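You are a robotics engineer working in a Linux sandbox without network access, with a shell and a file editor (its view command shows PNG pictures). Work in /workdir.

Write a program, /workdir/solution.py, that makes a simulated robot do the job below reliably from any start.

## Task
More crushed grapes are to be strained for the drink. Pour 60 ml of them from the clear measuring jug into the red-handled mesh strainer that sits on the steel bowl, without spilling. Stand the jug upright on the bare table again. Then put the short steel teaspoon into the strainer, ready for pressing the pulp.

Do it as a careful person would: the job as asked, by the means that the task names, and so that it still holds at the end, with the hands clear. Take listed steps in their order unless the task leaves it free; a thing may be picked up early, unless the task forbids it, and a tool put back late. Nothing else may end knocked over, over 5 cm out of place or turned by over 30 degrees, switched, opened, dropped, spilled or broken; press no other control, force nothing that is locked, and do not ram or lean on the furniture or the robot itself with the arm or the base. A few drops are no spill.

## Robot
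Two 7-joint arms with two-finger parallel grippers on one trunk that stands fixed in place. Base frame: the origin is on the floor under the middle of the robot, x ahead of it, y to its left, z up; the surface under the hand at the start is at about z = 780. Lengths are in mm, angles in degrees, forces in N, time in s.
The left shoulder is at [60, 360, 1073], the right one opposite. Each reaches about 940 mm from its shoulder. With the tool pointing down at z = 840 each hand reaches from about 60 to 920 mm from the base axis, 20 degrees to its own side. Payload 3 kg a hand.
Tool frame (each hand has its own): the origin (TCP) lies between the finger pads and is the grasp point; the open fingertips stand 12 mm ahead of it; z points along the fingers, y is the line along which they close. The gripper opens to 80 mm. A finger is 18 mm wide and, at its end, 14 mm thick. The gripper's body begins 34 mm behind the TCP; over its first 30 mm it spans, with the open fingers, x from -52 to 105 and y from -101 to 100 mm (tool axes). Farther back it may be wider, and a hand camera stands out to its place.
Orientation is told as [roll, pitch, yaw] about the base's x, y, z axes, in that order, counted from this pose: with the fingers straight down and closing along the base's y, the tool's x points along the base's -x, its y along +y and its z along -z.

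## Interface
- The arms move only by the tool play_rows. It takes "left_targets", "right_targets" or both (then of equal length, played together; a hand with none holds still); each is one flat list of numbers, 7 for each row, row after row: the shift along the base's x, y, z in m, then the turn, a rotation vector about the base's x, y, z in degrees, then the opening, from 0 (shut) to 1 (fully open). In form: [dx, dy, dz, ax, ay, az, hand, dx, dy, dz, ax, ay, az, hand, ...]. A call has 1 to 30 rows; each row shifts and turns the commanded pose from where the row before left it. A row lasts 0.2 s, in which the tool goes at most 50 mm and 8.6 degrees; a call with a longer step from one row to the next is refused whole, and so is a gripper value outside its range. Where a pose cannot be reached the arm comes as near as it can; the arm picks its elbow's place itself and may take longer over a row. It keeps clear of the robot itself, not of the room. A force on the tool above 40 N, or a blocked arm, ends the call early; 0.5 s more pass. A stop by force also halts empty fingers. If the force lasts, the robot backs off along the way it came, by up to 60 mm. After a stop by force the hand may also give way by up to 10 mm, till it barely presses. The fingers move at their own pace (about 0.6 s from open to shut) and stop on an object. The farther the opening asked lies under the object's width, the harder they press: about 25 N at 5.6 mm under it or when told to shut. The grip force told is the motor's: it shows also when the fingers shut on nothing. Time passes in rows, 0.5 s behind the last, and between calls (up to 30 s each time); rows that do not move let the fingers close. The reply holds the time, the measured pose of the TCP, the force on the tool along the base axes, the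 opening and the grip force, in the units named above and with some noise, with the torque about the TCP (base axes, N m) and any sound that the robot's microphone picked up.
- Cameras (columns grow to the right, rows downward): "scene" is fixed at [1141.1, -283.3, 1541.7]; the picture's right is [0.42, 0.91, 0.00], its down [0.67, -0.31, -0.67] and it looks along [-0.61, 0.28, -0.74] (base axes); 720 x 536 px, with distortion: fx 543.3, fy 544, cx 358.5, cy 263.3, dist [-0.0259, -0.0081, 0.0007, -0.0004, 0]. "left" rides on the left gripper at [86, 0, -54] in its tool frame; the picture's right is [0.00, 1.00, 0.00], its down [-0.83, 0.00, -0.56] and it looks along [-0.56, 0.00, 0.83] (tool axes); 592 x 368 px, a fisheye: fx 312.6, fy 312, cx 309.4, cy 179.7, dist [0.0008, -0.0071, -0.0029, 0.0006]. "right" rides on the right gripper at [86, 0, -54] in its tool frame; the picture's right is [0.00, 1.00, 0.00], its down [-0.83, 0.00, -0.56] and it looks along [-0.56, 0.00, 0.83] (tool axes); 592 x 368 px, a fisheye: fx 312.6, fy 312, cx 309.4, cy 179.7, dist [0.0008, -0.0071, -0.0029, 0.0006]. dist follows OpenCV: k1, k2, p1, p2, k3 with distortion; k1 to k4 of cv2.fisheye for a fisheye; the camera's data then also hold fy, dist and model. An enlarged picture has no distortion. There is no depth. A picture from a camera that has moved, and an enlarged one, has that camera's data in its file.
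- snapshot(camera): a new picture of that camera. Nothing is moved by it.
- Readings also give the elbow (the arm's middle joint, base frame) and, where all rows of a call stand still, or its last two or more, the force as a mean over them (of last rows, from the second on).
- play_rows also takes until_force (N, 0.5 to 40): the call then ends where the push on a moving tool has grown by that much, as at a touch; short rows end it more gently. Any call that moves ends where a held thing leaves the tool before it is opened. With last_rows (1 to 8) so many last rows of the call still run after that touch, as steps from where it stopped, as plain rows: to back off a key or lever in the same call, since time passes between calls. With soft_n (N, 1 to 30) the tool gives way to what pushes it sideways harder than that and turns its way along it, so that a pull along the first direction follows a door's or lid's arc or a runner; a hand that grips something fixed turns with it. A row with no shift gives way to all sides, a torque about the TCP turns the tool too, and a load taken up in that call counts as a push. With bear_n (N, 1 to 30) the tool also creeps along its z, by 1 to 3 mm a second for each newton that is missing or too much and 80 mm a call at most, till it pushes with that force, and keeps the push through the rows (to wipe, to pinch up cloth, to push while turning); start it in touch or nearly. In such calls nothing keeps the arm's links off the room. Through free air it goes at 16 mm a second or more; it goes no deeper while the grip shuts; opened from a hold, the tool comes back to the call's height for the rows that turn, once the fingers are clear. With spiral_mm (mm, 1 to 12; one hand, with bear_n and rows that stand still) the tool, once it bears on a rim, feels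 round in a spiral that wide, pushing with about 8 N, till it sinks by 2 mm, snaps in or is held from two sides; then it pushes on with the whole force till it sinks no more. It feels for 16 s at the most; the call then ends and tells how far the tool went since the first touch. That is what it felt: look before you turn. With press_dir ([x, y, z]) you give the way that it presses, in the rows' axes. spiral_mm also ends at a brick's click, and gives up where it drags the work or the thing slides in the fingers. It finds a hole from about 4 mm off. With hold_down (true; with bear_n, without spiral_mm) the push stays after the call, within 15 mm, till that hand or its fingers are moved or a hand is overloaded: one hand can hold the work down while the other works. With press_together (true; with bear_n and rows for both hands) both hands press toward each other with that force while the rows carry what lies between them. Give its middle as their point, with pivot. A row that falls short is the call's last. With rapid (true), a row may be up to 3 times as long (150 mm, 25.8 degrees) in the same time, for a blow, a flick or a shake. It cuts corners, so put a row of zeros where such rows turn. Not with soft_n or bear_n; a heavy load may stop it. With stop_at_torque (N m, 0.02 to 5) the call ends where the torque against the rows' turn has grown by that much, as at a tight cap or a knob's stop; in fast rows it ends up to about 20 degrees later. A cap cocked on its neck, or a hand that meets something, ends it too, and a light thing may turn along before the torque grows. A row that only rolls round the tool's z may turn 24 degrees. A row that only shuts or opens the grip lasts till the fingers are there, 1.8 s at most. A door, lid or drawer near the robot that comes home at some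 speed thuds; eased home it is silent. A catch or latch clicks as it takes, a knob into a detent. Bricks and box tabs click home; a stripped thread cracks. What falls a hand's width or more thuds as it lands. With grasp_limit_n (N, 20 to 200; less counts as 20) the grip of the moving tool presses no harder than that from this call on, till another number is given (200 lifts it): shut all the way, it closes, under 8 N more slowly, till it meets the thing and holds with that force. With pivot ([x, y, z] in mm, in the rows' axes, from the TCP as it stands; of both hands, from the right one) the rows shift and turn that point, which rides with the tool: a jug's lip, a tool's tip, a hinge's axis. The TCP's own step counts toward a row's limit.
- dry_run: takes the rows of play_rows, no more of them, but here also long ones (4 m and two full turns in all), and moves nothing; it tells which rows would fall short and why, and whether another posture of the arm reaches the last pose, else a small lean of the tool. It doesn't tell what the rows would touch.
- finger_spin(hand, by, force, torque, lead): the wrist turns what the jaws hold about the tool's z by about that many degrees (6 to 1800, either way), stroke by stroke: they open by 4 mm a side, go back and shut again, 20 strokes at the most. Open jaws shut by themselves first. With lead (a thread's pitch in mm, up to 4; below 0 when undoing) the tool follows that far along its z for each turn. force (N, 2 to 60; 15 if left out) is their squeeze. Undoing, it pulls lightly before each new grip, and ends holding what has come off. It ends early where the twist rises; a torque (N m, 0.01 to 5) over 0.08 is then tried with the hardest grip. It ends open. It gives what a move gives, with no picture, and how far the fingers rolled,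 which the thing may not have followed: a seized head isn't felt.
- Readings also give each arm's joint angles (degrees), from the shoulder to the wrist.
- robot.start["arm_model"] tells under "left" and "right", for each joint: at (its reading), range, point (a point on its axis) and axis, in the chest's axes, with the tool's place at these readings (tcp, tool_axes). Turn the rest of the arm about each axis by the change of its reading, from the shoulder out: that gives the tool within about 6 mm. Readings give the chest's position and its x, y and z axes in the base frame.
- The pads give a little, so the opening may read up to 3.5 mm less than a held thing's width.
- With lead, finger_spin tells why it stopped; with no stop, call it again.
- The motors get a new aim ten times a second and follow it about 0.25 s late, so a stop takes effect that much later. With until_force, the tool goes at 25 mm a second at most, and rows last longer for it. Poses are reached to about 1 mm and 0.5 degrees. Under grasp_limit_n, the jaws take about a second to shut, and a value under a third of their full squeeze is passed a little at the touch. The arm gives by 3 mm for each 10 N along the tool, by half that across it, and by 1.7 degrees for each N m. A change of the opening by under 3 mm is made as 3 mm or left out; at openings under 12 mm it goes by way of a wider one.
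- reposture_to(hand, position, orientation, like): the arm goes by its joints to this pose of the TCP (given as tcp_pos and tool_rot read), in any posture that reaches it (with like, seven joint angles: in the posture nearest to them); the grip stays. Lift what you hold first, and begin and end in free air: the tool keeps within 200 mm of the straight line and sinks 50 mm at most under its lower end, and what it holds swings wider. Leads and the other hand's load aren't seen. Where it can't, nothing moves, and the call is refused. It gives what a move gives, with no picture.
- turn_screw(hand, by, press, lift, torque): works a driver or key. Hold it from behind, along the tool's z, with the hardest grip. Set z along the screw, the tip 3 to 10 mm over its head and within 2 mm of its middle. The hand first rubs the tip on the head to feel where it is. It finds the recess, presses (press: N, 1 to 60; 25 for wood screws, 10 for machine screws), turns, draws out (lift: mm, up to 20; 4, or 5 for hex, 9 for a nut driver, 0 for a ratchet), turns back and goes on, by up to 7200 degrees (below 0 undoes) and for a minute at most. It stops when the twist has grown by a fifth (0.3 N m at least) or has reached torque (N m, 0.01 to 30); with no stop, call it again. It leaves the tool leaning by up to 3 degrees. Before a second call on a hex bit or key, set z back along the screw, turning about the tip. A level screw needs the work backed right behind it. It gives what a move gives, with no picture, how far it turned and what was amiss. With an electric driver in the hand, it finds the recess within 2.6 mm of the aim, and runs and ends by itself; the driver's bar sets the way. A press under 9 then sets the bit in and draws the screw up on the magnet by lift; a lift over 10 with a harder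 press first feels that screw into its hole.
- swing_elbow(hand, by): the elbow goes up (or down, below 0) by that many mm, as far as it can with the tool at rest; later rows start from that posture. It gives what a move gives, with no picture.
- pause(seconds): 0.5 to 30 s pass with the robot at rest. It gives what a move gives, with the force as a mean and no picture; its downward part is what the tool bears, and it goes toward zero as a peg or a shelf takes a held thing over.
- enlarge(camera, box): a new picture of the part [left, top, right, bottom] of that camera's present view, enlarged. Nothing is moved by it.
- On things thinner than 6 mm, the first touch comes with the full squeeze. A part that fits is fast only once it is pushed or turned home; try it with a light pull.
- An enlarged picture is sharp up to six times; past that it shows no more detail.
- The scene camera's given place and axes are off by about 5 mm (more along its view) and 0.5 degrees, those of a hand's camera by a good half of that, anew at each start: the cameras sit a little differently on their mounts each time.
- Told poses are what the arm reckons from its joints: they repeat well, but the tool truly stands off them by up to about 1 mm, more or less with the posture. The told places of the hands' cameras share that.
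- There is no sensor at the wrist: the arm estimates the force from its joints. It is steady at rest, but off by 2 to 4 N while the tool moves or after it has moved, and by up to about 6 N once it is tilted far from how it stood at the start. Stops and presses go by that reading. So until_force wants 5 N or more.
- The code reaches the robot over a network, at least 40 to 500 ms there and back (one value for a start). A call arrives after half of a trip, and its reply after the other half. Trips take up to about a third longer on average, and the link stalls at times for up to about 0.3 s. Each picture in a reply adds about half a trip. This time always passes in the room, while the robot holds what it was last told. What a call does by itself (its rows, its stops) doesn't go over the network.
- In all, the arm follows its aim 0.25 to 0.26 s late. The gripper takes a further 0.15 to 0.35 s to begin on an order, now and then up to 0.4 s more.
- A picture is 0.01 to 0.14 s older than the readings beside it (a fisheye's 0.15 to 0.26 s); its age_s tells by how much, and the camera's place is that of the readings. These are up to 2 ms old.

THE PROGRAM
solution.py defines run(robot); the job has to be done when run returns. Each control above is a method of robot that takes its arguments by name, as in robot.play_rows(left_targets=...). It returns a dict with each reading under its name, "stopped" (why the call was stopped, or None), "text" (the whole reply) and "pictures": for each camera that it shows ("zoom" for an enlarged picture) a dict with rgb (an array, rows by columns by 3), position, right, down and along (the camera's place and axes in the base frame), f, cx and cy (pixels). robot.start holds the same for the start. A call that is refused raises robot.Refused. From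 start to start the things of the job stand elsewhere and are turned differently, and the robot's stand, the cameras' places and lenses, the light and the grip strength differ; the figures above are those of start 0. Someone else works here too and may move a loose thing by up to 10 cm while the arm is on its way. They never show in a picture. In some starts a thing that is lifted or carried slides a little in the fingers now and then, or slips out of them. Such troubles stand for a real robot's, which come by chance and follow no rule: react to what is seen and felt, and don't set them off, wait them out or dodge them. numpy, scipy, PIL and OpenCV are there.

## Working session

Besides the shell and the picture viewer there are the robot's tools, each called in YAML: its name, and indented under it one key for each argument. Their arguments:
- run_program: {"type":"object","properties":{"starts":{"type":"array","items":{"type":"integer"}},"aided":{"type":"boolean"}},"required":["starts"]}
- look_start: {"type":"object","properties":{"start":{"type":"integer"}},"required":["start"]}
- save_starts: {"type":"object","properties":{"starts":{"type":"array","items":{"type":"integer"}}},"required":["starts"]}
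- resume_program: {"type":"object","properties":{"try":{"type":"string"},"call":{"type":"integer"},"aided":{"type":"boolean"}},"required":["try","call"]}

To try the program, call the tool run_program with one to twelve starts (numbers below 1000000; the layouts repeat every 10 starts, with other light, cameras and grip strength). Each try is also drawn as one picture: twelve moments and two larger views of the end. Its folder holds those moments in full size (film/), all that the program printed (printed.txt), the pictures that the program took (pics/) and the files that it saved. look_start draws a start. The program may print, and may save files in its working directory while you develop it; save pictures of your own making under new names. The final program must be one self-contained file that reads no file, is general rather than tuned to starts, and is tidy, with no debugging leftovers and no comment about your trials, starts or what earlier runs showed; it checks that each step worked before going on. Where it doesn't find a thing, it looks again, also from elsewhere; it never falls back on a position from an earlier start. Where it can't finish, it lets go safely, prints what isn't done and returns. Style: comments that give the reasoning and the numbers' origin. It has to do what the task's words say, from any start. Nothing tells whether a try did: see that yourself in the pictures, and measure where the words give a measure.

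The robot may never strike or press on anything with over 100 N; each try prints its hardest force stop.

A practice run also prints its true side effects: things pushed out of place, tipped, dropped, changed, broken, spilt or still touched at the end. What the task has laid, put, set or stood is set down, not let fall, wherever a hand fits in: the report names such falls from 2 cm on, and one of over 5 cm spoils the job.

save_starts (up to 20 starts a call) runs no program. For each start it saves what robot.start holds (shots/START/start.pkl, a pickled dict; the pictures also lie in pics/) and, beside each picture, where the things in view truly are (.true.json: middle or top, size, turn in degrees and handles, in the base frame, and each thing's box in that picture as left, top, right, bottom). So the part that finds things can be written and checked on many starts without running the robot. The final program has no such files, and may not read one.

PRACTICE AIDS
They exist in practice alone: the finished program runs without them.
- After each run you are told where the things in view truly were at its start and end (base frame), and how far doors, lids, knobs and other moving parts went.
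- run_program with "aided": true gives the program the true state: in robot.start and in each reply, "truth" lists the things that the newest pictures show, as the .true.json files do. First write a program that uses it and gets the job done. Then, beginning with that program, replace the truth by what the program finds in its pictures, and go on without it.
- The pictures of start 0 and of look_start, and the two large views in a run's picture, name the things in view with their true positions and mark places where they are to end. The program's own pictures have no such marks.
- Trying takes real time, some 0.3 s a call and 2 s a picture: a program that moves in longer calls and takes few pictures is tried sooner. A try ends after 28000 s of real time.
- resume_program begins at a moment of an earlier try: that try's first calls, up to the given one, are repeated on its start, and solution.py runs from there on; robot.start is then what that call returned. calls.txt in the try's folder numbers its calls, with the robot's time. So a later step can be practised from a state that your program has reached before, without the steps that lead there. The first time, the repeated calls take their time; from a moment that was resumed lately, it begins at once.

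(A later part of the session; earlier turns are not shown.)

```bash
cd /workdir && sed -n 420,800p solution.py
```

```text
        self.foot = polar(self.radius(0), np.arange(0, 360, 15))
        self.handle = curve(np.array([(68, 0, 133), (80, 0, 132), (91, 0, 126)]
                                     + [(96, 0, z) for z in range(115, 30, -12)]))
        # The red scale (height, from and to what angle, step): long ticks, short ticks and the bolder figures.
        marks = ([(z, -110, -93, 3) for z in (121.6, 95.5, 67, 37)] + [(z, -110, -101, 3) for z in (108.6, 81.4, 52.3)]
                 + [(z, -89, -77, 1) for z in (95.5, 67, 37)] + [(121.6, -89, -67, 1)])
        self.scale = np.hstack([curve(polar(self.radius(z), np.arange(*angles), z)) for z, *angles in marks])

    def radius(self, z):
        return 50.5 + 9.5 * z / self.TOP

    def fills(self, points, margin):
        return pan_shape(points, margin, radius=71, handle=101, top=self.TOP)

    def scale_score(self, view, poses, width):
        one, on, other = view.probe(poses, self.scale, max(width, 2.5))[:, RED]
        return share(np.maximum(on - np.maximum(one, other), 0), 0.08)

    def score(self, view, poses, width):
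        """Clear plastic is a little lighter and less red than the wood behind it; the scale shows on any ground."""
        def sheen(outline, half_width):
            one, on, other = view.probe(poses, outline, half_width)
            ridge = 2 * on - one - other
            return share(ridge[GREY] - ridge[RED], 0.15)
        return (0.45 * sheen(self.rim, width) + 0.1 * sheen(self.handle, 14)
                + 0.45 * self.scale_score(view, poses, width))


class Strainer(Thing):
    name, height, patch, extent, pass_mark = 'strainer', TABLE + 68, (55, -8), (0, 185), 0.38
    RADIUS = 60.0

    def __init__(self):
        self.mouth = curve(polar(self.RADIUS - 3, np.arange(0, 360, 5)))
        self.grip = curve(polar(np.arange(95, 175, 5), 0, -8))

    def fills(self, points, margin):
        return pan_shape(points, margin, radius=77, handle=190, top=3)   # with the bowl under it

    def score(self, view, poses, width):
        """Dark purple mesh inside a steel rim, and a red grip that points at its middle."""
        inside, _, outside = view.probe(poses, self.mouth, width)
        one, on, other = view.probe(poses, self.grip, 18)[:, RED]
        mesh = 0.6 * share((inside - outside)[PURPLE], 0.08) + 0.4 * share((outside - inside)[GREY], 0.3)
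        return all_of(mesh, share(on - np.maximum(one, other), 0.3))


class Spoon(Thing):
    name, height, patch, extent, pass_mark = 'teaspoon', TABLE, (15, 6), (0, 135), 0.45
    # Along the spoon: half its width, and the height of its edge over the table.
    SHAPE = np.array([(-27, 0, 6), (-24, 4, 6), (-15, 8.9, 7), (-5, 11.6, 8), (3, 12, 8.5), (15, 9, 9),
                      (24, 3.4, 10), (33, 2.3, 10), (45, 2.4, 9.5), (58, 3, 8), (72, 3.9, 6.5), (86, 4.8, 4.5),
                      (101, 5.7, 2.5), (110, 4.7, 2.5), (115, 0, 2.5)])

    def __init__(self):
        corners = np.vstack([self.SHAPE * [1, -1, 1], self.SHAPE[-2::-1]])
        steps = np.arange(0, len(corners) - 1, 1 / 3)
        outline = curve(np.transpose([np.interp(steps, range(len(corners)), column) for column in corners.T]))
        self.bowl, self.handle = outline[:, outline[0, :, 0] < 24], outline[:, outline[0, :, 0] > 30]
        self.stain = curve(polar(1, np.arange(0, 360, 12)) * [23, 9.7, 0] + [-1, 0, 8])

    def edge_score(self, view, poses, width, outline):
        """Steel mirrors the room, so an edge may be light or dark; what also changes along it is just clutter."""
        inside, _, outside = view.probe(poses, outline, 0.65 * width)[:, [GREY, RED]]
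        return share((abs(inside - outside) - abs(outside - np.roll(outside, 1, -1))).sum(0), 0.22)

    def stain_score(self, view, poses, width):
        inside, _, outside = view.probe(poses, self.stain, max(width, 2.5))[:, PURPLE]
        return share(inside - outside, 0.08)

    def score(self, view, poses, width):
        return all_of(self.stain_score(view, poses, width), self.edge_score(view, poses, width, self.bowl),
                      self.edge_score(view, poses, width, self.handle))

    def neck_score(self, view, strainer):
        """In the strainer the neck is a grey stripe that slopes by 20 degrees from the rim into the red pulp."""
        neck = curve(polar(np.arange(-40, -5), 0))

        def score(sets, width):
            heading, skew = sets.T
            poses = strainer @ turn('z', heading) @ shift(Strainer.RADIUS, 0, 3) @ turn('z', skew) @ turn('y', -20)
            one, on, other = view.probe(poses, neck, width)[:, RED]
            return share(np.minimum(one, other) - on, 0.08)
        return best_fit(score, grid(np.arange(0, 360, 2), np.arange(-36, 37, 3)), (2, 3), (5, 5))[0]


JUG, STRAINER, SPOON = Jug(), Strainer(), Spoon()


class Gauge:
    """Reads how much pulp stands in the strainer, from a camera that keeps still.

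    Pulp and wet mesh have much the same colour, but the mesh is grainy and the
    pulp smooth. The border between them on the far wall is measured against
    the rim in the same picture, so the camera's exact place doesn't matter.
    """
    HEIGHTS = np.arange(-34, -6, 0.1)   # over the middle of the rim's wire
    RADII = np.interp(HEIGHTS, [-36, -25, -18, -15, -10, -4], [21, 35.5, 43.5, 46.5, 50.8, 55])
    # The factor calibrates that shape against weighed pulp, at 1.08 g a ml.
    VOLUMES = 1.09 * np.cumsum(np.pi * RADII ** 2 * 0.1) / 1000

    def __init__(self, view, centre):
        self.outward = polar(1, np.arange(0, 360, 0.5))
        along = unit(centre - view.eye)
        right = unit(np.cross(along, UP))
        axes = np.array([right, np.cross(right, along), 3 * along])   # distance shows least
        _, offset = best_fit(lambda sets, width: self._rim_score(view, centre + sets @ axes, width),
                             grid(*[np.arange(-4, 5)] * 3), (1, 1, 1), (1.5, 1, 1, 0.6, 0.6, 0.6))
        self.centre = centre + offset @ axes

    def _sides(self, view, points, normals, width):
        """Brightness and graininess just inside and just outside a ring."""
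        grey = view.read(np.stack([points - width * normals, points + width * normals]))[GREY]
        return grey, np.tanh(abs(grey - np.roll(grey, 1, -1)) / 0.08)

    def _rim_score(self, view, centres, width):
        wire = centres[:, None] + 60 * self.outward
        normals = view.across(wire[0], np.cross(UP, self.outward))
        # The wire is 2.3 mm in radius; a collar inside it ends 3.6 mm inward and 3.8 mm down.
        inset = np.maximum(2.3, 3.6 * (normals * self.outward).sum(1) + 3.8 * normals[:, 2])
        grey, grain = self._sides(view, wire - inset[:, None] * normals, normals, width)
        far = normals[:, 2] > 0
        return share((grain[0] - grain[1])[:, far], 1) + 0.5 * share((grey[1] - grey[0])[:, ~far], 0.8)

    def read(self, view):
        """The ml of pulp over the lowest of HEIGHTS, or None where no border shows."""
        rings = self.centre + self.RADII[:, None, None] * self.outward + self.HEIGHTS[:, None, None] * UP
        _, grain = self._sides(view, rings, view.across(rings, np.cross(UP, self.outward)), 1.4)
        # Only what is seen through the mouth counts.
        through = rings + (view.eye - rings) * (self.centre - rings)[..., 2:] / (view.eye - rings)[..., 2:]
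        seen = norm(through - self.centre, axis=-1) < 53
        grain = np.nansum(grain * seen, -1) / np.maximum(seen.sum(-1), 1)
        below, above = gaussian_filter1d(grain, 4.5)   # merges the border with the meniscus, 1 mm from it
        # Grain below a ring weighs more, so that a fleck on the mesh can't pass for the border.
        k = (above - 1.3 * below).argmax()
        return self.VOLUMES[k] if above[k] - below[k] > 0.07 else None


# ---------------------------------------------------------------- looking

class Kitchen:
    """Keeps track of where the things are, with the three cameras."""
    # What the left hand looks at (x, y), from how far, along what heading and how steeply; the right mirrors it.
    LOOKOUTS = [(500, 220, 520, -12, 66), (680, 170, 470, -25, 58), (480, 120, 430, -45, 58)]
    # Corners of the hand in the tool frame: fingertips, palm, its box, camera, wrist.
    HAND = np.array([(0, -25, 10), (0, 25, 10), (0, -95, -40), (0, -50, -40), (0, 50, -40), (0, 95, -40),
                     (0, -95, -100), (0, 95, -100), (-50, 0, -45), (100, 0, -42), (-40, 0, -140)])

    def __init__(self, robot, arms):
        self.robot, self.arms = robot, {arm.name: arm for arm in arms}
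        self.first_views = {name: View(robot.start['pictures'][name]) for name in ('left', 'right', 'scene')}
        self.mounts = {arm.name: inv(arm.pose) @ self.first_views[arm.name].camera for arm in arms}
        self.places = {}   # the poses of the things that are found
        self.clues = {}    # for a thing that got lost, the point where it last was

    def lose(self, thing, pose):
        self.places.pop(thing, None)
        self.clues[thing] = [np.r_[origin(pose)[:2], thing.height]]

    def snapshot(self, camera):
        return View(self.robot.snapshot(camera=camera)['pictures'][camera])

    def close_up(self, camera, centre, radius):
        """An enlarged view of a ball; the whole view where the ball is outside it or too near to gain by that."""
        lens = self.first_views[camera]
        pose = self.arms[camera].pose @ self.mounts[camera] if camera in self.arms else lens.camera
        along = unit(centre - origin(pose))
        right = unit(np.cross(along, pose[:3, 1]))
        outline = centre + polar(radius, np.arange(0, 360, 30)) @ [right, np.cross(right, along), along]
        pixels = lens.pixels(outline, pose)
        low, high = np.clip([pixels.min(0), pixels.max(0)], 0, lens.size).astype(int)
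        if (high - low).min() < 40 or norm(centre - origin(pose)) < 1.5 * radius:
            return self.snapshot(camera)
        return View(self.robot.enlarge(camera=camera, box=low.tolist() + high.tolist())['pictures']['zoom'])

    def spot(self, thing, near, cameras):
        """The thing's pose, if it is near that place. One camera after the other is asked, till one is sure."""
        best_score, best_pose = thing.pass_mark, None
        rise, radius = thing.extent
        for camera in cameras:
            score, pose = thing.fit(self.close_up(camera, near + rise * UP, radius), near)
            if score > best_score:
                best_score, best_pose = score, pose
            if score > thing.pass_mark + 0.15:
                break
        return best_pose

    def survey(self, x, y, distance, heading, elevation):
        """Look over the table with both (empty) hands for the things whose place is not known."""
        for arm in self.arms.values():
            arm.rise()
            arm.opening = 80.0
            arm.move(viewpoint((x, y * arm.side, TABLE), distance, heading * arm.side, elevation))
        views = [self.snapshot(camera) for camera in self.first_views]
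        for thing in [thing for thing in (STRAINER, JUG, SPOON) if thing not in self.places]:
            vacant = [near for near in [*self.clues.get(thing, []), *thing.candidates(views)]
                      if all(norm((near - origin(pose))[:2]) > thing.patch[0] + other.patch[0]
                             for other, pose in self.places.items())]
            for near in vacant[:5]:
                hands = ['left', 'right'] if near[1] > 0 else ['right', 'left']
                pose = self.spot(thing, near, hands + ['scene'])
                if pose is not None:
                    self.places[thing] = pose
                    break

    def find(self, thing):
        lookouts = list(self.LOOKOUTS)
        while thing not in self.places:
            if not lookouts:
                raise Impasse(f'the {thing.name} is nowhere to be seen')
            self.survey(*lookouts.pop(0))
        return self.places[thing]

    def confirm(self, thing, cameras, trust=1.0):
        """Look at a thing again, as someone may have moved it; trust is the weight of the new position."""
        before = self.places[thing]
        pose = self.spot(thing, origin(before), cameras)
        if pose is None:
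            self.lose(thing, before)
            raise Setback(f'the {thing.name} is not where it was')
        self.places[thing] = pose
        move, rotation = difference(before, pose)
        if norm(move) > 20 or norm(rotation) > 15:   # more than two cameras disagree by
            raise Setback(f'the {thing.name} has moved')
        self.places[thing] = shift(*(trust - 1) * move) @ pose
        return self.places[thing]

    def bare_places(self, home, cameras):
        """Poses for the jug within 100 mm of home, the best first.

        Bare wood has no sharp edges, unlike the mat, the table's rim and anything that lies there.
        """
        cell, span = 3, np.arange(-180, 181, 3)
        moves = grid(span, span, 0)[:, :, 0]
        plane = origin(home) + moves
        free = 0
        for camera in cameras:   # an arm may hide the place from one of them
            view = self.close_up(camera, origin(home), 200)
            detail = abs(view.read(plane, 2) - view.read(plane, 6))
            smooth = np.pad(np.uint8(detail[GREY] + 2 * detail[PURPLE] < 0.13), 1)   # the wood's grain is under 0.1
            free = np.maximum(free, cell * cv2.distanceTransform(smooth, cv2.DIST_L2, 5)[1:-1, 1:-1])
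        distance = norm(moves, axis=-1)
        merit = np.minimum(free, JUG.radius(0) + 12) - 0.1 * distance
        if SPOON in self.places:   # leave the hand, 100 mm to either side, room to pick up the spoon
            handle = origin(self.places[SPOON] @ shift(70))
            merit += 0.2 * np.minimum(norm(plane - handle, axis=-1), 220)
        near = (distance <= 100) & (moves % 12 == 0).all(-1)
        return shift(*moves[near][np.argsort(-merit[near])].T) @ home

    def clear(self, path, spoon):
        """Whether the hand and the spoon (its pose in the tool frame) keep off the jug and the strainer all the way."""
        corners = transform(np.array(path), np.vstack([self.HAND, transform(spoon, SPOON.SHAPE[::7])]))
        return not any(thing.fills(transform(inv(self.places[thing]), corners), 12).any() for thing in (JUG, STRAINER))


# ----------------------------------------------------------------- grasps
# A grasp is the tool's pose in the frame of the thing.

PINCH_OPENING = 30.0   # leaves 12 mm a side around the jug's wall or the spoon's handle
HOVER = 130.0          # from this far off a grasp, the hand camera takes in the whole thing
LIFT = 45.0            # of a carried thing: clear of spoon and mat, and less than the 5 cm that it may fall


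def jug_grasp(angle, lean):
    """A pinch of the wall (2.8 mm thick, 3.6 degrees of taper) from above, at that angle from the handle.

    It is as deep as the palm allows, which begins 34 mm behind the TCP and is 40 mm thick.
    """
    z = JUG.TOP + 1.5 - 34 * np.cos(np.radians(lean)) + 20 * np.sin(np.radians(lean))
    wall = turn('z', angle) @ shift(JUG.radius(z) - 1.4, 0, z) @ turn('y', 3.6)
    return wall @ turn('z', 90) @ DOWN @ turn('y', -lean)


def spoon_grasp(lean):
    """A pinch of the handle where it arches over the table, with the lower corner of the fingertips 1 mm up."""
    return shift(73, 0, 1) @ DOWN @ turn('y', lean) @ shift(9, 0, -12)


def pouring(centre, heading, tilt):
    """The jug's pose with its lip 6 mm short of the strainer's middle and 32 mm up, or as high as its foot needs."""
    foot = transform(turn('y', -tilt), JUG.foot - JUG.LIP)[:, 2].min()
    lip = shift(*centre) @ turn('z', heading + 180) @ shift(6, 0, max(32, 22 - foot))
    return lip @ turn('y', -tilt) @ shift(*-JUG.LIP)


def clear_of(strainer, jug):
    """The jug's pose, moved away from the strainer till its handle, 101 mm long, clears that at any yaw."""
    step = shift(*polar(2, bearing(origin(jug - strainer))))
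    while STRAINER.fills(origin(inv(strainer) @ jug), 115):
        jug = step @ jug
    return jug


def approach(strainer, heading):
    """The jug's poses before the pour: upright beside the bowl on the robot's side, tilted there, and at the rim."""
    place = shift(*origin(strainer)[:2], TABLE + LIFT) @ shift(*polar(100, heading + 120))
    beside = clear_of(strainer, place @ turn('z', heading + 180))
    ready = shift(z=15) @ pouring(origin(strainer), heading, 45)
    return np.array([beside, shift(*origin(beside - ready)[:2]) @ ready, ready])


def spoon_in(centre, heading):
    """The spoon with its bowl in the middle of the pulp and its handle 5 mm over the rim, pointing along heading."""
    return shift(*centre) @ turn('z', heading) @ shift(STRAINER.RADIUS, 0, 8) @ turn('y', -15) @ shift(-72, 0, -5)


class Load:
    """A thing between the fingers."""

    def __init__(self, kitchen, arm, thing, grasp):
        self.kitchen, self.arm, self.thing = kitchen, arm, thing
        self.grasp = self.first_grasp = grasp

    @property
    def pose(self):
        return self.arm.pose @ inv(self.grasp)

    @property
    def held(self):
        return self.arm.width > 1

    def go(self, path, speed):
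        self.arm.go(path, speed)
        if not self.held:
            raise Setback(f'the {self.thing.name} is not in the fingers')


class HeldJug(Load):
    """The jug, whose scale lies right before the hand camera and shows any slide in the fingers."""

    def __init__(self, kitchen, arm, grasp):
        super().__init__(kitchen, arm, JUG, grasp)
        self.strainer = kitchen.find(STRAINER)
        self.lifted = False
        self.retreat = []   # while it is tilted: the poses that lead down beside the bowl
        # The jug still stands where it was gripped, so what is off now is the camera's place.
        span = np.arange(-10, 11, 2)
        _, error = self._match(lambda sets: shift(*sets.T), grid(span, span, span), (2, 2, 2), (0.3, 0.3, 0.3))
        self.camera_error = shift(*error)

    def _match(self, change, trials, step, doubt):
        """The change of the grasp that fits the scale best. Doubt costs a parameter 0.06 at 10 mm or degrees."""
        view, tool = self.kitchen.snapshot(self.arm.name), self.arm.pose

        def score(sets, width):
            return JUG.scale_score(view, tool @ change(sets) @ inv(self.first_grasp), width) - (sets / 40) ** 2 @ doubt
        return best_fit(score, trials, step, (5, 4, 4, 3, 3), rivals=2)

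    def track(self):
        """Bring the grasp up to date, and return how far the jug has slid out of it."""
        def slid(sets):
            x, z, pivot, twist = np.transpose(sets)   # the wall moves along the pads, and settles flat on them
            return shift(x, 0, z) @ turn('y', pivot) @ turn('z', twist)

        if not self.lifted:
            return 0.0
        trials = grid(np.arange(-18, 19, 3), np.arange(-6, 43, 3), np.arange(-16, 17, 4), (-5, 0, 5))
        score, best = self._match(lambda sets: self.camera_error @ slid(sets), trials, (3, 3, 4, 5), (0, 0, 1, 1))
        if score < 0.25 or best[1] > 32:   # it hangs askew, by its very rim
            best = (0, 40, 0, 0)
        grasp = self.first_grasp @ inv(slid(best))
        move, rotation = difference(self.grasp, grasp)
        if norm(move) > 5 or norm(rotation) > 3:   # less is the scatter of the fit
            self.grasp = grasp
        return best[1]

    def check(self, limit=24):
        """The pinch is 40 mm deep, and some 16 of them are needed to keep the level jug from prying it open."""
        if self.track() > limit:
            raise Setback('the jug has slid in the fingers')

    def carry(self, place):
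        """Take the upright jug low over the table, and around the strainer, till it hangs over the place."""
        ends = [shift(z=TABLE + LIFT - pose[2, 3]) @ pose for pose in (self.pose, place)]
        way = self.arm.plan([pose @ self.grasp for pose in ends])[1][1]
        poses = subdivide([ends[0] @ self.grasp, *way], LADEN) @ inv(self.grasp)
        poses[:, :3, 3] = np.linspace(*map(origin, ends), len(poses))   # it turns about its own axis
        strainer, self.lifted = self.kitchen.places.get(STRAINER, self.strainer), True
        self.go([clear_of(strainer, pose) @ self.grasp for pose in poses], LADEN)

    def near_strainer(self, beside, tilted, ready):
```

```bash
cd /workdir && sed -n 800,1153p solution.py
```

```text
    def near_strainer(self, beside, tilted, ready):
        """Tilt the jug as it rises: at 45 degrees it hangs right under the pinch and doesn't pry at it."""
        self.retreat = [tilted, beside]
        self.go([tilted @ self.grasp, ready @ self.grasp], LADEN)

    def leave_strainer(self):
        while self.retreat:
            self.track()
            self.go([self.retreat[0] @ self.grasp], LADEN)
            del self.retreat[0]

    def set_down(self, place):
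        """Lower the jug upright till the table is felt twice at one height; one stop may be a stray reading."""
        self.track()
        self.go([shift(z=min(20, self.pose[2, 3] - TABLE + 5)) @ place @ self.grasp], GENTLE)
        last = np.inf
        while self.arm.feel(shift(z=self.first_grasp[2, 3] - self.grasp[2, 3] - 12) @ place @ self.grasp):
            if self.arm.pose[2, 3] > last - 4:
                self.kitchen.places[JUG] = place
                return
            last = self.arm.pose[2, 3]
        raise Setback('the jug does not come to rest on the table')


class HeldSpoon(Load):
    """The spoon, whose stain lies right under the hand camera."""

    def __init__(self, kitchen, arm, grasp):
        super().__init__(kitchen, arm, SPOON, grasp)

    def track(self):
        """Bring the grasp up to date: the stain shows how far the spoon has slid along itself."""
        view, spoon = self.kitchen.snapshot(self.arm.name), self.arm.pose @ inv(self.first_grasp)
        trials = grid(np.arange(-30, 31, 2), np.arange(-6, 7, 2), np.arange(-9, 7, 3))
        score, move = best_fit(lambda sets, width: SPOON.stain_score(view, spoon @ shift(*sets.T), width),
                               trials, (2, 2, 3), (4, 3, 2.5, 2.5))
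        if score < 0.4:
            raise Setback('the teaspoon does not sit in the fingers as it should')
        self.grasp = shift(-move[0]) @ self.first_grasp


# ---------------------------------------------------------------- the job

class Job:
    """The three steps. Each checks its own work and can be begun again after a Setback and let_go."""

    def __init__(self, robot):
        self.readings = dict(robot.start)
        self.arms = self.left, self.right = [Arm(robot, name, self.readings) for name in ('left', 'right')]
        self.kitchen = Kitchen(robot, self.arms)
        self.load = None
        self.jug_home = None      # where the jug stood, while it is away from there
        self.jug_lifts = 0
        self.spoon_lifted = False
        self.first_level = None   # ml in the strainer before the pour
        self.poured = 0.0

    def other(self, arm):
        return self.right if arm is self.left else self.left

    def nearer_first(self, point):
        return sorted(self.arms, key=lambda arm: norm(arm.shoulder - point))

    def release(self):
        """Open the fingers around what rests already, and draw them straight up."""
        arm = self.load.arm
        arm.grip(PINCH_OPENING)
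        self.load = None
        arm.rise()

    def let_go(self):
        """Put what is held back on the table, and take the hands away."""
        if self.load and self.load.held and self.load.thing is JUG:
            self.return_jug()
        elif self.load and self.load.held:
            self.return_spoon()
        elif self.load:
            self.kitchen.lose(self.load.thing, self.load.pose)
            self.release()
        self.step_back()

    def step_back(self):
        """Take both hands up and out to their sides, the lower one first."""
        for arm in sorted(self.arms, key=lambda arm: arm.pose[2, 3]):
            arm.stand_by(np.array([700, 0, TABLE]))

    # -- the jug

    def plan_pour(self, jug):
        """The room to the joint limits, the grasp and the heading of the best way to pour.

        The left hand pinches the wall next to the handle: there the scale faces its camera, and the tilted
        jug hangs from it with the mouth free. Its wrist tilts the jug best about square to the arm.
        """
        strainer, ways = self.kitchen.find(STRAINER), []
        centre = origin(strainer)
        for lean in (12, 22):
            grasp = jug_grasp(-33.75, lean)
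            room, heading = max((self.left.plan([pouring(centre, h, tilt) @ grasp for tilt in (45, 75, 105)])[0], h)
                                for h in bearing(centre - self.left.shoulder) + np.array([100, 110]))
            reach = self.left.plan([jug @ grasp @ shift(z=-HOVER), jug @ grasp,
                                    approach(strainer, heading)[0] @ grasp])[0]
            ways.append((min(reach, room, 8), grasp, heading))
        return max(ways, key=lambda way: way[0])

    def take_jug(self, arm, grasp):
        self.other(arm).stand_by(origin(self.kitchen.find(STRAINER)))
        arm.opening = PINCH_OPENING
        jug = self.kitchen.find(JUG)
        for distance, speed in ((HOVER, BRISK), (60, LADEN)):   # at 60 the fingertips are just over the rim
            arm.move(jug @ grasp @ shift(z=-distance), speed=speed)
            jug = self.kitchen.confirm(JUG, [arm.name])
        stopped = arm.play([jug @ grasp], (5, 1), until_force=8)
        if stopped and norm(difference(arm.pose, jug @ grasp)[0]) > 5:
            raise Setback('the fingers met something on their way around the wall of the jug')
        grasp = inv(jug) @ arm.pose
        arm.grip(0)
        self.load = HeldJug(self.kitchen, arm, grasp)
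        if not 1 < arm.width < 8:
            self.release()
            raise Setback('the fingers did not close on the wall of the jug')

    def turn_jug(self):
        """Turn the jug where it stands, by another part of its wall, till the pouring grasp is within reach."""
        jug = self.kitchen.find(JUG)
        for yaw in (40, -40, 80, -80, 120, -120, 160, -160):
            if self.plan_pour(jug @ turn('z', yaw))[0] < 8:
                continue
            swing = turn('z', np.linspace(0, yaw, abs(yaw) // 10 + 1))
            for arm, angle in itertools.product(self.arms, (-78.75, 33.75, 78.75, -123.75, 123.75)):
                grasp = jug_grasp(angle, 12)
                if arm.plan([jug @ grasp @ shift(z=-HOVER), *jug @ swing @ grasp])[0] >= 8:
                    self.take_jug(arm, grasp)
                    poses = self.kitchen.find(JUG) @ swing
                    self.load.go([*shift(z=3) @ poses, poses[-1]] @ self.load.grasp, GENTLE)
                    self.kitchen.places[JUG] = poses[-1]
                    return self.release()
        raise Impasse('the jug is out of reach')

    def return_jug(self):
        """Stand the jug on bare wood at or near its old place; or at once, if the grip would not last the way."""
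        jug, helper = self.load, self.other(self.load.arm)
        place = home = self.kitchen.find(JUG) if self.jug_home is None else self.jug_home
        helper.stand_by(origin(home))
        if norm(origin(jug.pose - home)[:2]) > 60:   # else it hangs over its place, which is thus free
            places = self.kitchen.bare_places(home, [helper.name, 'scene'])[:30]
            place = next((pose for pose in places if jug.arm.plan([pose @ jug.grasp])[0] >= 0), home)
            jug.leave_strainer()
            if jug.track() > 30:
                jug.set_down(shift(*origin(jug.pose)[:2], TABLE) @ turn('z', bearing(jug.pose[:3, 0])))
                return self.release()
            jug.carry(place)
        jug.set_down(place)
        self.jug_home = None
        self.release()

    def pour(self):
        kitchen = self.kitchen
        room, grasp, heading = self.plan_pour(kitchen.find(JUG))
        if room < 3:
            self.turn_jug()
            room, grasp, heading = self.plan_pour(kitchen.find(JUG))
        self.take_jug(self.left, grasp)
        jug, strainer = self.load, kitchen.confirm(STRAINER, ['right', 'scene'], trust=0.3)
        centre, (beside, tilted, ready) = origin(strainer), approach(strainer, heading)
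        if self.jug_home is None:
            self.jug_home = kitchen.find(JUG)
        self.jug_lifts += 1
        jug.carry(beside)
        jug.check(15 if self.jug_lifts <= 2 else 24)   # so far a fresh grip costs little
        jug.near_strainer(beside, tilted, ready)
        jug.check()
        jug.go([pouring(centre, heading, tilt) @ jug.grasp for tilt in (50, 55, 60)], GENTLE)
        # From low down and 45 degrees to the side, the right camera sees past the jug to the strainer's far wall.
        self.right.move(viewpoint(centre, 380, heading - 45, 32))
        self.dose(origin(kitchen.confirm(STRAINER, ['right'], trust=0.5)), heading, 60)

    def dose(self, centre, heading, tilt):
        """Tilt the jug bit by bit till the level in the strainer has risen by AMOUNT, and tilt it back."""
        jug = self.load
        view = self.kitchen.close_up('right', centre, 75)
        gauge = Gauge(view, origin(STRAINER.fit(view, centre)[1]))

        def tip(by, speed=GENTLE):
            nonlocal tilt
            tilts = np.linspace(tilt, tilt + by, int(abs(by) / 5) + 2)[1:]
            tilt += by
            jug.go([pouring(centre, heading, t) @ jug.grasp for t in tilts], speed)

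        def level():
            for _ in range(2):
                volume = gauge.read(self.kitchen.close_up('right', gauge.centre, 70))
                if volume is not None:
                    return volume
            raise Setback('the level in the strainer does not show')

        if self.first_level is None:
            self.first_level = np.median([level() for _ in range(3)])
        else:
            self.poured = level() - self.first_level
        while self.poured < AMOUNT - 4:
            before, rate, coming = self.poured, 0.0, 0.0
            try:
                while self.poured + coming < AMOUNT:
                    if tilt > 120:
                        raise Impasse('no more comes out of the jug')
                    then, earlier = self.readings['time'], self.poured
                    if self.poured < before + 3:
                        jug.check(28)
                        tip(4 if tilt < 75 else 2 if before < AMOUNT / 2 else 1)
                    else:   # a degree frees some 8 ml, which the thick pulp takes seconds to deliver
                        tip(1 if rate < 2 else 0)
                    self.poured = level() - self.first_level
                    interval = self.readings['time'] - then
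                    rate = (self.poured - earlier) / interval
                    # Still to come: the stream in the air, a second's flow while the jug tilts back,
                    # and half a look's, so that the stop is as often early as late.
                    coming = 2 + rate * (0.8 + interval / 2)
            finally:
                tip(-20, LADEN)
            self.poured = np.median([level() for _ in range(3)]) - self.first_level
        jug.track()
        tip(45 - tilt)
        print(f'Poured {self.poured:.0f} ml.')

    def stand_jug(self):
        """The outline that is fitted is that of an upright jug on the table, so finding it checks the step."""
        if self.jug_home is not None:
            if not self.load:   # it slipped on the way back, and may stand on the mat
                self.take_jug(self.left, self.plan_pour(self.kitchen.find(JUG))[1])
            self.return_jug()
        if self.jug_home is not None:
            raise Setback('the jug needs a fresh grip')
        if JUG in self.kitchen.places:
            self.left.stand_by(origin(self.kitchen.find(JUG)))
            self.kitchen.confirm(JUG, ['left', 'right', 'scene'], trust=0.5)
        self.kitchen.find(JUG)

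    # -- the spoon

    def plan_spoon(self):
        """The arm, the grasp, the handle's heading in the strainer, and the spoon's stations on its way there."""
        self.kitchen.find(JUG)
        spoon, strainer = self.kitchen.find(SPOON), self.kitchen.find(STRAINER)
        centre, ways = origin(strainer), []
        # The hand does its turning before it comes within 260 mm of the strainer.
        away = (origin(spoon) - centre) * [1, 1, 0]
        away *= min(1, 260 / norm(away))
        # Beyond 240 mm on the other side, the other arm is in the way.
        arms = [arm for arm in self.nearer_first(origin(spoon)) if (spoon @ spoon_grasp(0))[1, 3] * arm.side > -240]
        # It travels low where it can; 105 mm up it clears the strainer, 185 mm up the jug as well.
        for height, lean, arm, offset in itertools.product((LIFT, 105, 185), (20, 30, 8), arms, (30, 15, 45, 0, 60)):
            grasp, heading = spoon_grasp(lean), bearing(arm.shoulder - centre) + offset * arm.side
            if abs(wrap(heading - bearing(strainer[:3, 0]))) < 28:   # the fingers need room beside the red handle
                continue
            goal = spoon_in(centre, heading)
            halt = shift(*(centre + away)[:2], TABLE + height) @ turn('z', heading)
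            above = shift(z=TABLE + max(height, 105) - goal[2, 3]) @ goal
            stations = np.array([shift(z=height) @ spoon, halt, shift(*away) @ above, above])
            room, legs = arm.plan([shift(z=HOVER) @ spoon @ grasp, spoon @ grasp, *stations @ grasp, goal @ grasp])
            if room >= 0 and self.kitchen.clear(sum(legs[1:-1], []), inv(grasp)):
                ways.append((room, arm, grasp, heading, stations))
                if room >= 15:
                    break
        if not ways:
            raise Setback('no hand can get at the teaspoon')
        return max(ways, key=lambda way: way[0])[1:]

    def take_spoon(self, arm, grasp):
        self.other(arm).stand_by(origin(self.kitchen.find(STRAINER)))
        arm.opening = PINCH_OPENING
        spoon = self.kitchen.find(SPOON)
        arm.move(shift(z=CLEAR_HEIGHT - TABLE) @ spoon @ grasp)
        for height in (HOVER, 30):
            arm.move(shift(z=height) @ spoon @ grasp, speed=LADEN)
            spoon = self.kitchen.confirm(SPOON, [arm.name])
        # The handle is just 7 mm high, so the fingertips feel for the table and close 1 mm over it.
        arm.go([shift(z=12) @ spoon @ grasp], GENTLE)
        arm.feel(shift(z=-8) @ spoon @ grasp)
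        arm.go([shift(z=1) @ arm.pose], GENTLE)
        arm.grip(0)
        self.load = HeldSpoon(self.kitchen, arm, grasp)
        if not 2 < arm.width < 12:
            self.release()
            raise Setback('the fingers did not close on the handle of the teaspoon')

    def return_spoon(self):
        arm, home = self.load.arm, self.kitchen.find(SPOON) @ self.load.grasp
        arm.rise()
        arm.move(shift(z=CLEAR_HEIGHT - TABLE) @ home, shift(z=30) @ home, speed=LADEN)
        arm.feel(home)
        self.release()

    def spoon_is_in(self):
        """Take the hands away and look; only steeply, since from low down the rim passes for the spoon's neck."""
        centre = origin(self.kitchen.find(STRAINER))
        self.step_back()
        arm = self.nearer_first(centre)[0]
        for camera in ('scene', arm.name):
            if camera == arm.name:
                arm.move(viewpoint(centre, 300, bearing(centre - arm.shoulder), 50))
            view = self.kitchen.close_up(camera, centre, 130)
            if SPOON.neck_score(view, STRAINER.fit(view, centre)[1]) > 0.42:
                return True
        return False

    def lay_spoon(self):
        # A spoon that left the fingers early may well have come to lie in the strainer.
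        if self.spoon_lifted and self.spoon_is_in():
            return
        arm, grasp, heading, (lifted, halt, raised, above) = self.plan_spoon()
        self.take_spoon(arm, grasp)
        spoon, self.spoon_lifted = self.load, True
        spoon.go([shift(z=lifted[2, 3] - TABLE) @ arm.pose], GENTLE)
        spoon.go(arm.plan([halt @ grasp, raised @ grasp, above @ grasp])[1][0], LADEN)
        spoon.track()
        centre = origin(self.kitchen.confirm(STRAINER, [self.other(arm).name, 'scene'], trust=0.2))
        goal = spoon_in(centre, heading) @ spoon.grasp
        spoon.go([raised @ grasp, above @ grasp, shift(z=15) @ goal], LADEN)
        arm.feel(goal)
        self.release()
        del self.kitchen.places[SPOON]
        if not self.spoon_is_in():
            raise Setback('the teaspoon is not seen in the strainer')


def persist(robot, step, tries, recover=None):
    """Try a step till it works, with a recovery between the tries."""
    for k in range(tries):
        try:
            if k and recover:
                recover()
            return step()
        except (Setback, robot.Refused) as trouble:
            print(f'Setback: {trouble}.')
    raise Impasse(f'{tries} tries failed')


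def run(robot):
    job = Job(robot)
    steps = [(f'pour {AMOUNT:.0f} ml into the strainer', job.pour),
             ('stand the jug on the bare table', job.stand_jug),
             ('put the teaspoon into the strainer', job.lay_spoon)]
    try:
        while steps:
            persist(robot, steps[0][1], 10, job.let_go)
            steps.pop(0)
    except Impasse as reason:
        print(f'Giving up, with {job.poured:.0f} ml poured: {reason}.')
    try:
        persist(robot, job.let_go, 3)
    except Impasse:
        steps.append(('take the hands clear', None))
    print('Not done: ' + '; '.join(name for name, _ in steps) + '.' if steps else 'Done.')
```

run_program:
  starts: [200,201,202,203,204,205,206,207,208,209]
  aided: false

```text
start 200: the program ran to its end; ended at 192 s after 131 calls; force stops 0; side effects: none; picture: runs/026_start200/film.png
truly, at the start (base frame, mm): measuring jug middle [516.0, 4.0, 852.0], turned -24.0 degrees; mesh strainer middle [793.0, 21.0, 830.0], turned -112.0 degrees; dark wooden table top [870.0, 0.0, 780.0], turned -90.0 degrees; teaspoon middle [565.0, -220.0, 784.0], turned 12.0 degrees; ice cube middle [703.0, -367.0, 792.0], turned 148.0 degrees; ice cube middle [714.0, -338.0, 792.0], turned -104.0 degrees; ice cube middle [716.0, -402.0, 792.0], turned 147.0 degrees; ice cube middle [740.0, -317.0, 792.0], turned 102.0 degrees; ice dish middle [745.0, -365.0, 798.0], turned -90.0 degrees; ice cube middle [745.0, -378.0, 792.0], turned 132.0 degrees; ice cube middle [756.0, -346.0, 792.0], turned 146.0 degrees; ice cube middle [751.0, -411.0, 792.0], turned -140.0 degrees; ice cube middle [783.0, -390.0, 792.0], turned -3.0 degrees; ice cube middle [790.0, -351.0, 792.0], turned 3.0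 degrees; lemon half middle [725.0, -545.0, 813.0], turned -90.0 degrees; ribbed glass middle [890.0, -335.0, 838.0], turned -90.0 degrees
truly, at the end (base frame, mm): measuring jug middle [526.0, 1.0, 852.0], turned -32.0 degrees; mesh strainer middle [792.0, 21.0, 830.0], turned -112.0 degrees; teaspoon middle [814.0, -19.0, 841.0], turned -156.0 degrees
truly, parts that move: right table drawer slides from 0 (shut) to 320 (open) mm: 0 at the start, 0 to 0 on the way, 0 at the end; left table drawer slides from 0 (shut) to 320 (open) mm: 0 at the start, 0 to 0 on the way, 0 at the end
Poured 61 ml.
Done.

start 201: the program ran to its end; ended at 216 s after 124 calls; force stops 0; side effects: none; picture: runs/026_start201/film.png
truly, at the start (base frame, mm): measuring jug middle [510.0, 398.0, 852.0], turned 161.0 degrees; mesh strainer middle [793.0, 121.0, 830.0], turned -112.0 degrees; dark wooden table top [870.0, 100.0, 780.0], turned -90.0 degrees; teaspoon middle [436.0, -189.0, 784.0], turned -92.0 degrees; ice cube middle [714.0, -239.0, 792.0], turned -104.0 degrees; ice cube middle [703.0, -267.0, 792.0], turned 148.0 degrees; ice cube middle [740.0, -217.0, 792.0], turned 102.0 degrees; ice cube middle [716.0, -302.0, 792.0], turned 147.0 degrees; ice dish middle [745.0, -265.0, 798.0], turned -90.0 degrees; ice cube middle [756.0, -246.0, 792.0], turned 146.0 degrees; ice cube middle [745.0, -278.0, 792.0], turned 132.0 degrees; ice cube middle [751.0, -311.0, 792.0], turned -140.0 degrees; black grape middle [724.0, 440.0, 791.0], turned -83.0 degrees; ice cube middle [790.0, -251.0, 792.0], turned 3.0 degrees; black grape middle [715.0, 464.0, 790.0], turned -174.0 degrees; ice cube middle [783.0, -290.0, 792.0], turned -3.0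 degrees
truly, at the end (base frame, mm): measuring jug middle [513.0, 402.0, 852.0], turned 163.0 degrees; mesh strainer middle [792.0, 121.0, 830.0], turned -112.0 degrees; teaspoon middle [809.0, 89.0, 841.0], turned -169.0 degrees
truly, parts that move: kitchen scale tare button slides from 0 (shut) to 2 (open) mm: -0 at the start, -0 to -0 on the way, -0 at the end; left table drawer slides from 0 (shut) to 320 (open) mm: 0 at the start, 0 to 0 on the way, 0 at the end; right table drawer slides from 0 (shut) to 320 (open) mm: 0 at the start, 0 to 0 on the way, 0 at the end
Poured 62 ml.
Done.

start 202: the program ran to its end; ended at 217 s after 136 calls; force stops 0; side effects: none; picture: runs/026_start202/film.png
truly, at the start (base frame, mm): measuring jug middle [473.0, 144.0, 852.0], turned -142.0 degrees; mesh strainer middle [743.0, 71.0, 830.0], turned -112.0 degrees; teaspoon middle [384.0, -347.0, 784.0], turned -109.0 degrees; ice cube middle [664.0, -289.0, 792.0], turned -104.0 degrees; ice cube middle [690.0, -267.0, 792.0], turned 102.0 degrees; ice cube middle [653.0, -317.0, 792.0], turned 148.0 degrees; ice cube middle [706.0, -296.0, 792.0], turned 146.0 degrees; ice dish middle [695.0, -315.0, 798.0], turned -90.0 degrees; ice cube middle [695.0, -328.0, 792.0], turned 132.0 degrees; ice cube middle [666.0, -352.0, 792.0], turned 147.0 degrees; ice cube middle [740.0, -301.0, 792.0], turned 3.0 degrees; ice cube middle [701.0, -361.0, 792.0], turned -140.0 degrees; ice cube middle [733.0, -340.0, 792.0], turned -3.0 degrees; ribbed glass middle [840.0, -285.0, 838.0], turned -90.0 degrees; steel bowl middle [795.0, 48.0, 812.0], turned -90.0 degrees; black grape middle [674.0, 390.0, 791.0], turned -83.0 degrees
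truly, at the end (base frame, mm): measuring jug middle [472.0, 146.0, 852.0], turned -140.0 degrees; mesh strainer middle [742.0, 71.0, 830.0], turned -112.0 degrees; teaspoon middle [760.0, 42.0, 841.0], turned -166.0 degrees; ribbed glass middle [550.0, 770.0, 1388.0], turned -90.0 degrees
truly, parts that move: left table drawer slides from 0 (shut) to 320 (open) mm: 0 at the start, 0 to 0 on the way, 0 at the end; right table drawer slides from 0 (shut) to 320 (open) mm: 0 at the start, 0 to 0 on the way, 0 at the end
Poured 59 ml.
Setback: the right hand did not get to its place (out of reach).
Done.

start 203: the program ran to its end; ended at 189 s after 128 calls; force stops 0; side effects: none; picture: runs/026_start203/film.png
truly, at the start (base frame, mm): measuring jug middle [486.0, 443.0, 852.0], turned 144.0 degrees; mesh strainer middle [743.0, 121.0, 830.0], turned -112.0 degrees; dark wooden table top [820.0, 100.0, 780.0], turned -90.0 degrees; teaspoon middle [461.0, -33.0, 784.0], turned -88.0 degrees; black grape middle [660.0, 491.0, 791.0], turned 67.0 degrees; black grape middle [665.0, 464.0, 790.0], turned -174.0 degrees; black grape middle [674.0, 440.0, 791.0], turned -83.0 degrees; black grape middle [678.0, 507.0, 790.0], turned 144.0 degrees; black grape middle [706.0, 435.0, 791.0], turned 39.0 degrees; black grape middle [707.0, 468.0, 791.0], turned 119.0 degrees; grape dish middle [710.0, 475.0, 798.0], turned -90.0 degrees; black grape middle [705.0, 495.0, 790.0], turned -19.0 degrees; black grape middle [700.0, 521.0, 790.0], turned 12.0 degrees; black grape middle [730.0, 481.0, 791.0], turned -44.0 degrees; black grape middle [736.0, 453.0, 790.0], turned -62.0 degrees; black grape middle [744.0, 431.0, 791.0],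 turned -145.0 degrees
truly, at the end (base frame, mm): measuring jug middle [486.0, 444.0, 852.0], turned 144.0 degrees; mesh strainer middle [742.0, 121.0, 830.0], turned -112.0 degrees; teaspoon middle [768.0, 97.0, 841.0], turned -170.0 degrees
truly, parts that move: kitchen scale tare button slides from 0 (shut) to 2 (open) mm: -0 at the start, -0 to -0 on the way, -0 at the end; left table drawer slides from 0 (shut) to 320 (open) mm: 0 at the start, 0 to 0 on the way, 0 at the end; right table drawer slides from 0 (shut) to 320 (open) mm: 0 at the start, 0 to 0 on the way, 0 at the end
Poured 58 ml.
Done.

start 204: the program ran to its end; ended at 174 s after 126 calls; force stops 0; side effects: none; picture: runs/026_start204/film.png
truly, at the start (base frame, mm): measuring jug middle [466.0, 187.0, 852.0], turned -101.0 degrees; mesh strainer middle [743.0, 71.0, 830.0], turned -112.0 degrees; teaspoon middle [462.0, -296.0, 784.0], turned 176.0 degrees; black grape middle [674.0, 390.0, 791.0], turned -83.0 degrees; black grape middle [665.0, 414.0, 790.0], turned -174.0 degrees; ice cube middle [690.0, -267.0, 792.0], turned 102.0 degrees; ice cube middle [664.0, -289.0, 792.0], turned -104.0 degrees; black grape middle [706.0, 385.0, 791.0], turned 39.0 degrees; black grape middle [660.0, 441.0, 791.0], turned 67.0 degrees; ice cube middle [653.0, -317.0, 792.0], turned 148.0 degrees; black grape middle [707.0, 418.0, 791.0], turned 119.0 degrees; ice cube middle [706.0, -296.0, 792.0], turned 146.0 degrees; grape dish middle [710.0, 425.0, 798.0], turned -90.0 degrees; black grape middle [744.0, 381.0, 791.0], turned -145.0 degrees; ice dish middle [695.0, -315.0, 798.0], turned -90.0 degrees; black grape middle [736.0, 403.0, 790.0], turned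 -62.0 degrees
truly, at the end (base frame, mm): measuring jug middle [468.0, 189.0, 852.0], turned -101.0 degrees; mesh strainer middle [742.0, 71.0, 830.0], turned -112.0 degrees; teaspoon middle [768.0, 44.0, 841.0], turned -165.0 degrees
truly, parts that move: left table drawer slides from 0 (shut) to 320 (open) mm: 0 at the start, 0 to 0 on the way, 0 at the end; right table drawer slides from 0 (shut) to 320 (open) mm: 0 at the start, 0 to 0 on the way, 0 at the end
Poured 59 ml.
Done.

start 205: the program ran to its end; ended at 184 s after 129 calls; force stops 0; side effects: none; picture: runs/026_start205/film.png
truly, at the start (base frame, mm): measuring jug middle [486.0, 173.0, 852.0], turned 11.0 degrees; mesh strainer middle [743.0, 71.0, 830.0], turned -112.0 degrees; dark wooden table top [820.0, 50.0, 780.0], turned -90.0 degrees; teaspoon middle [512.0, -159.0, 784.0], turned -9.0 degrees; ice cube middle [664.0, -289.0, 792.0], turned -104.0 degrees; ice cube middle [653.0, -317.0, 792.0], turned 148.0 degrees; ice cube middle [690.0, -267.0, 792.0], turned 102.0 degrees; ice cube middle [706.0, -296.0, 792.0], turned 146.0 degrees; ice dish middle [695.0, -315.0, 798.0], turned -90.0 degrees; ice cube middle [666.0, -352.0, 792.0], turned 147.0 degrees; ice cube middle [695.0, -328.0, 792.0], turned 132.0 degrees; ice cube middle [740.0, -301.0, 792.0], turned 3.0 degrees; ice cube middle [701.0, -361.0, 792.0], turned -140.0 degrees; ice cube middle [733.0, -340.0, 792.0], turned -3.0 degrees; ribbed glass middle [840.0, -285.0, 838.0], turned -90.0 degrees; black grape middle [674.0, 390.0, 791.0], turned -83.0 degrees
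truly, at the end (base frame, mm): measuring jug middle [485.0, 172.0, 852.0], turned 12.0 degrees; mesh strainer middle [742.0, 71.0, 830.0], turned -112.0 degrees; teaspoon middle [764.0, 44.0, 841.0], turned -167.0 degrees
truly, parts that move: left table drawer slides from 0 (shut) to 320 (open) mm: 0 at the start, 0 to 0 on the way, 0 at the end; right table drawer slides from 0 (shut) to 320 (open) mm: 0 at the start, 0 to 0 on the way, 0 at the end
Poured 58 ml.
Done.

start 206: the program ran to its end; ended at 192 s after 131 calls; force stops 0; side effects: none; picture: runs/026_start206/film.png
truly, at the start (base frame, mm): measuring jug middle [386.0, 79.0, 852.0], turned 73.0 degrees; mesh strainer middle [693.0, 71.0, 830.0], turned -112.0 degrees; dark wooden table top [770.0, 50.0, 780.0], turned -90.0 degrees; teaspoon middle [493.0, -186.0, 784.0], turned -174.0 degrees; black grape middle [624.0, 390.0, 791.0], turned -83.0 degrees; black grape middle [656.0, 385.0, 791.0], turned 39.0 degrees; black grape middle [615.0, 414.0, 790.0], turned -174.0 degrees; black grape middle [694.0, 381.0, 791.0], turned -145.0 degrees; black grape middle [610.0, 441.0, 791.0], turned 67.0 degrees; black grape middle [657.0, 418.0, 791.0], turned 119.0 degrees; ice cube middle [614.0, -289.0, 792.0], turned -104.0 degrees; ice cube middle [603.0, -317.0, 792.0], turned 148.0 degrees; grape dish middle [660.0, 425.0, 798.0], turned -90.0 degrees; black grape middle [686.0, 403.0, 790.0], turned -62.0 degrees; ice cube middle [640.0, -267.0, 792.0], turned 102.0 degrees; black grape middle [628.0, 457.0, 790.0], turned 144.0 degrees
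truly, at the end (base frame, mm): measuring jug middle [389.0, 80.0, 852.0], turned 74.0 degrees; mesh strainer middle [692.0, 71.0, 830.0], turned -112.0 degrees; teaspoon middle [718.0, 45.0, 841.0], turned -175.0 degrees
Poured 56 ml.
Done.

start 207: the program ran to its end; ended at 217 s after 144 calls; force stops 0; side effects: none; picture: runs/026_start207/film.png
truly, at the start (base frame, mm): measuring jug middle [398.0, 407.0, 852.0], turned 153.0 degrees; mesh strainer middle [693.0, 71.0, 830.0], turned -112.0 degrees; dark wooden table top [770.0, 50.0, 780.0], turned -90.0 degrees; teaspoon middle [423.0, -240.0, 784.0], turned 103.0 degrees; ice cube middle [640.0, -267.0, 792.0], turned 102.0 degrees; ice cube middle [614.0, -289.0, 792.0], turned -104.0 degrees; ice cube middle [656.0, -296.0, 792.0], turned 146.0 degrees; ice cube middle [603.0, -317.0, 792.0], turned 148.0 degrees; ice dish middle [645.0, -315.0, 798.0], turned -90.0 degrees; ribbed glass middle [790.0, -285.0, 838.0], turned -90.0 degrees; black grape middle [624.0, 390.0, 791.0], turned -83.0 degrees; ice cube middle [690.0, -301.0, 792.0], turned 3.0 degrees; ice cube middle [645.0, -328.0, 792.0], turned 132.0 degrees; black grape middle [615.0, 414.0, 790.0], turned -174.0 degrees; steel bowl middle [745.0, 48.0, 812.0], turned -90.0 degrees; black grape middle [656.0, 385.0, 791.0], turned 39.0 degrees
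truly, at the end (base frame, mm): measuring jug middle [397.0, 406.0, 852.0], turned 152.0 degrees; mesh strainer middle [692.0, 71.0, 830.0], turned -112.0 degrees; teaspoon middle [714.0, 39.0, 841.0], turned -165.0 degrees
truly, parts that move: kitchen scale tare button slides from 0 (shut) to 2 (open) mm: -0 at the start, -0 to -0 on the way, -0 at the end; left table drawer slides from 0 (shut) to 320 (open) mm: 0 at the start, 0 to 0 on the way, 0 at the end; right table drawer slides from 0 (shut) to 320 (open) mm: 0 at the start, 0 to 0 on the way, 0 at the end
Poured 59 ml.
Setback: the teaspoon has moved.
Done.

start 208: the program ran to its end; ended at 220 s after 145 calls; force stops 0; side effects: none; picture: runs/026_start208/film.png
truly, at the start (base frame, mm): measuring jug middle [411.0, 384.0, 852.0], turned -52.0 degrees; mesh strainer middle [693.0, 71.0, 830.0], turned -112.0 degrees; teaspoon middle [498.0, 149.0, 784.0], turned 75.0 degrees; black grape middle [624.0, 390.0, 791.0], turned -83.0 degrees; black grape middle [615.0, 414.0, 790.0], turned -174.0 degrees; black grape middle [656.0, 386.0, 791.0], turned 39.0 degrees; black grape middle [610.0, 441.0, 791.0], turned 67.0 degrees; black grape middle [657.0, 419.0, 791.0], turned 119.0 degrees; grape dish middle [660.0, 425.0, 798.0], turned -90.0 degrees; black grape middle [628.0, 457.0, 790.0], turned 144.0 degrees; black grape middle [694.0, 381.0, 791.0], turned -145.0 degrees; black grape middle [686.0, 403.0, 790.0], turned -62.0 degrees; black grape middle [655.0, 445.0, 790.0], turned -19.0 degrees; black grape middle [680.0, 431.0, 791.0], turned -44.0 degrees; black grape middle [650.0, 472.0, 790.0], turned 12.0 degrees; black grape middle [707.0, 419.0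, 790.0], turned 50.0 degrees
truly, at the end (base frame, mm): measuring jug middle [421.0, 393.0, 852.0], turned -15.0 degrees; mesh strainer middle [692.0, 71.0, 830.0], turned -112.0 degrees; teaspoon middle [717.0, 43.0, 841.0], turned -175.0 degrees
truly, parts that move: kitchen scale tare button slides from 0 (shut) to 2 (open) mm: -0 at the start, -0 to -0 on the way, -0 at the end
Poured 59 ml.
Done.

start 209: the program ran to its end; ended at 234 s after 127 calls; force stops 0; side effects: none; picture: runs/026_start209/film.png
truly, at the start (base frame, mm): measuring jug middle [452.0, 318.0, 852.0], turned 50.0 degrees; mesh strainer middle [743.0, 71.0, 830.0], turned -112.0 degrees; dark wooden table top [820.0, 50.0, 780.0], turned -90.0 degrees; teaspoon middle [450.0, -279.0, 784.0], turned 167.0 degrees; ice cube middle [690.0, -267.0, 792.0], turned 102.0 degrees; ice cube middle [664.0, -289.0, 792.0], turned -104.0 degrees; ice cube middle [653.0, -317.0, 792.0], turned 148.0 degrees; ice cube middle [706.0, -296.0, 792.0], turned 146.0 degrees; ice dish middle [695.0, -315.0, 798.0], turned -90.0 degrees; ice cube middle [695.0, -328.0, 792.0], turned 132.0 degrees; ice cube middle [666.0, -352.0, 792.0], turned 147.0 degrees; ice cube middle [740.0, -301.0, 792.0], turned 3.0 degrees; ice cube middle [701.0, -361.0, 792.0], turned -140.0 degrees; ice cube middle [733.0, -340.0, 792.0], turned -3.0 degrees; ribbed glass middle [840.0, -285.0, 838.0], turned -90.0 degrees; black grape middle [674.0, 390.0, 791.0], turned -83.0 degrees
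truly, at the end (base frame, mm): measuring jug middle [458.0, 317.0, 852.0], turned 50.0 degrees; mesh strainer middle [742.0, 71.0, 830.0], turned -112.0 degrees; teaspoon middle [760.0, 39.0, 841.0], turned -166.0 degrees
truly, parts that move: left table drawer slides from 0 (shut) to 320 (open) mm: 0 at the start, 0 to 0 on the way, 0 at the end; right table drawer slides from 0 (shut) to 320 (open) mm: 0 at the start, 0 to 0 on the way, 0 at the end
Poured 60 ml.
Done.
```

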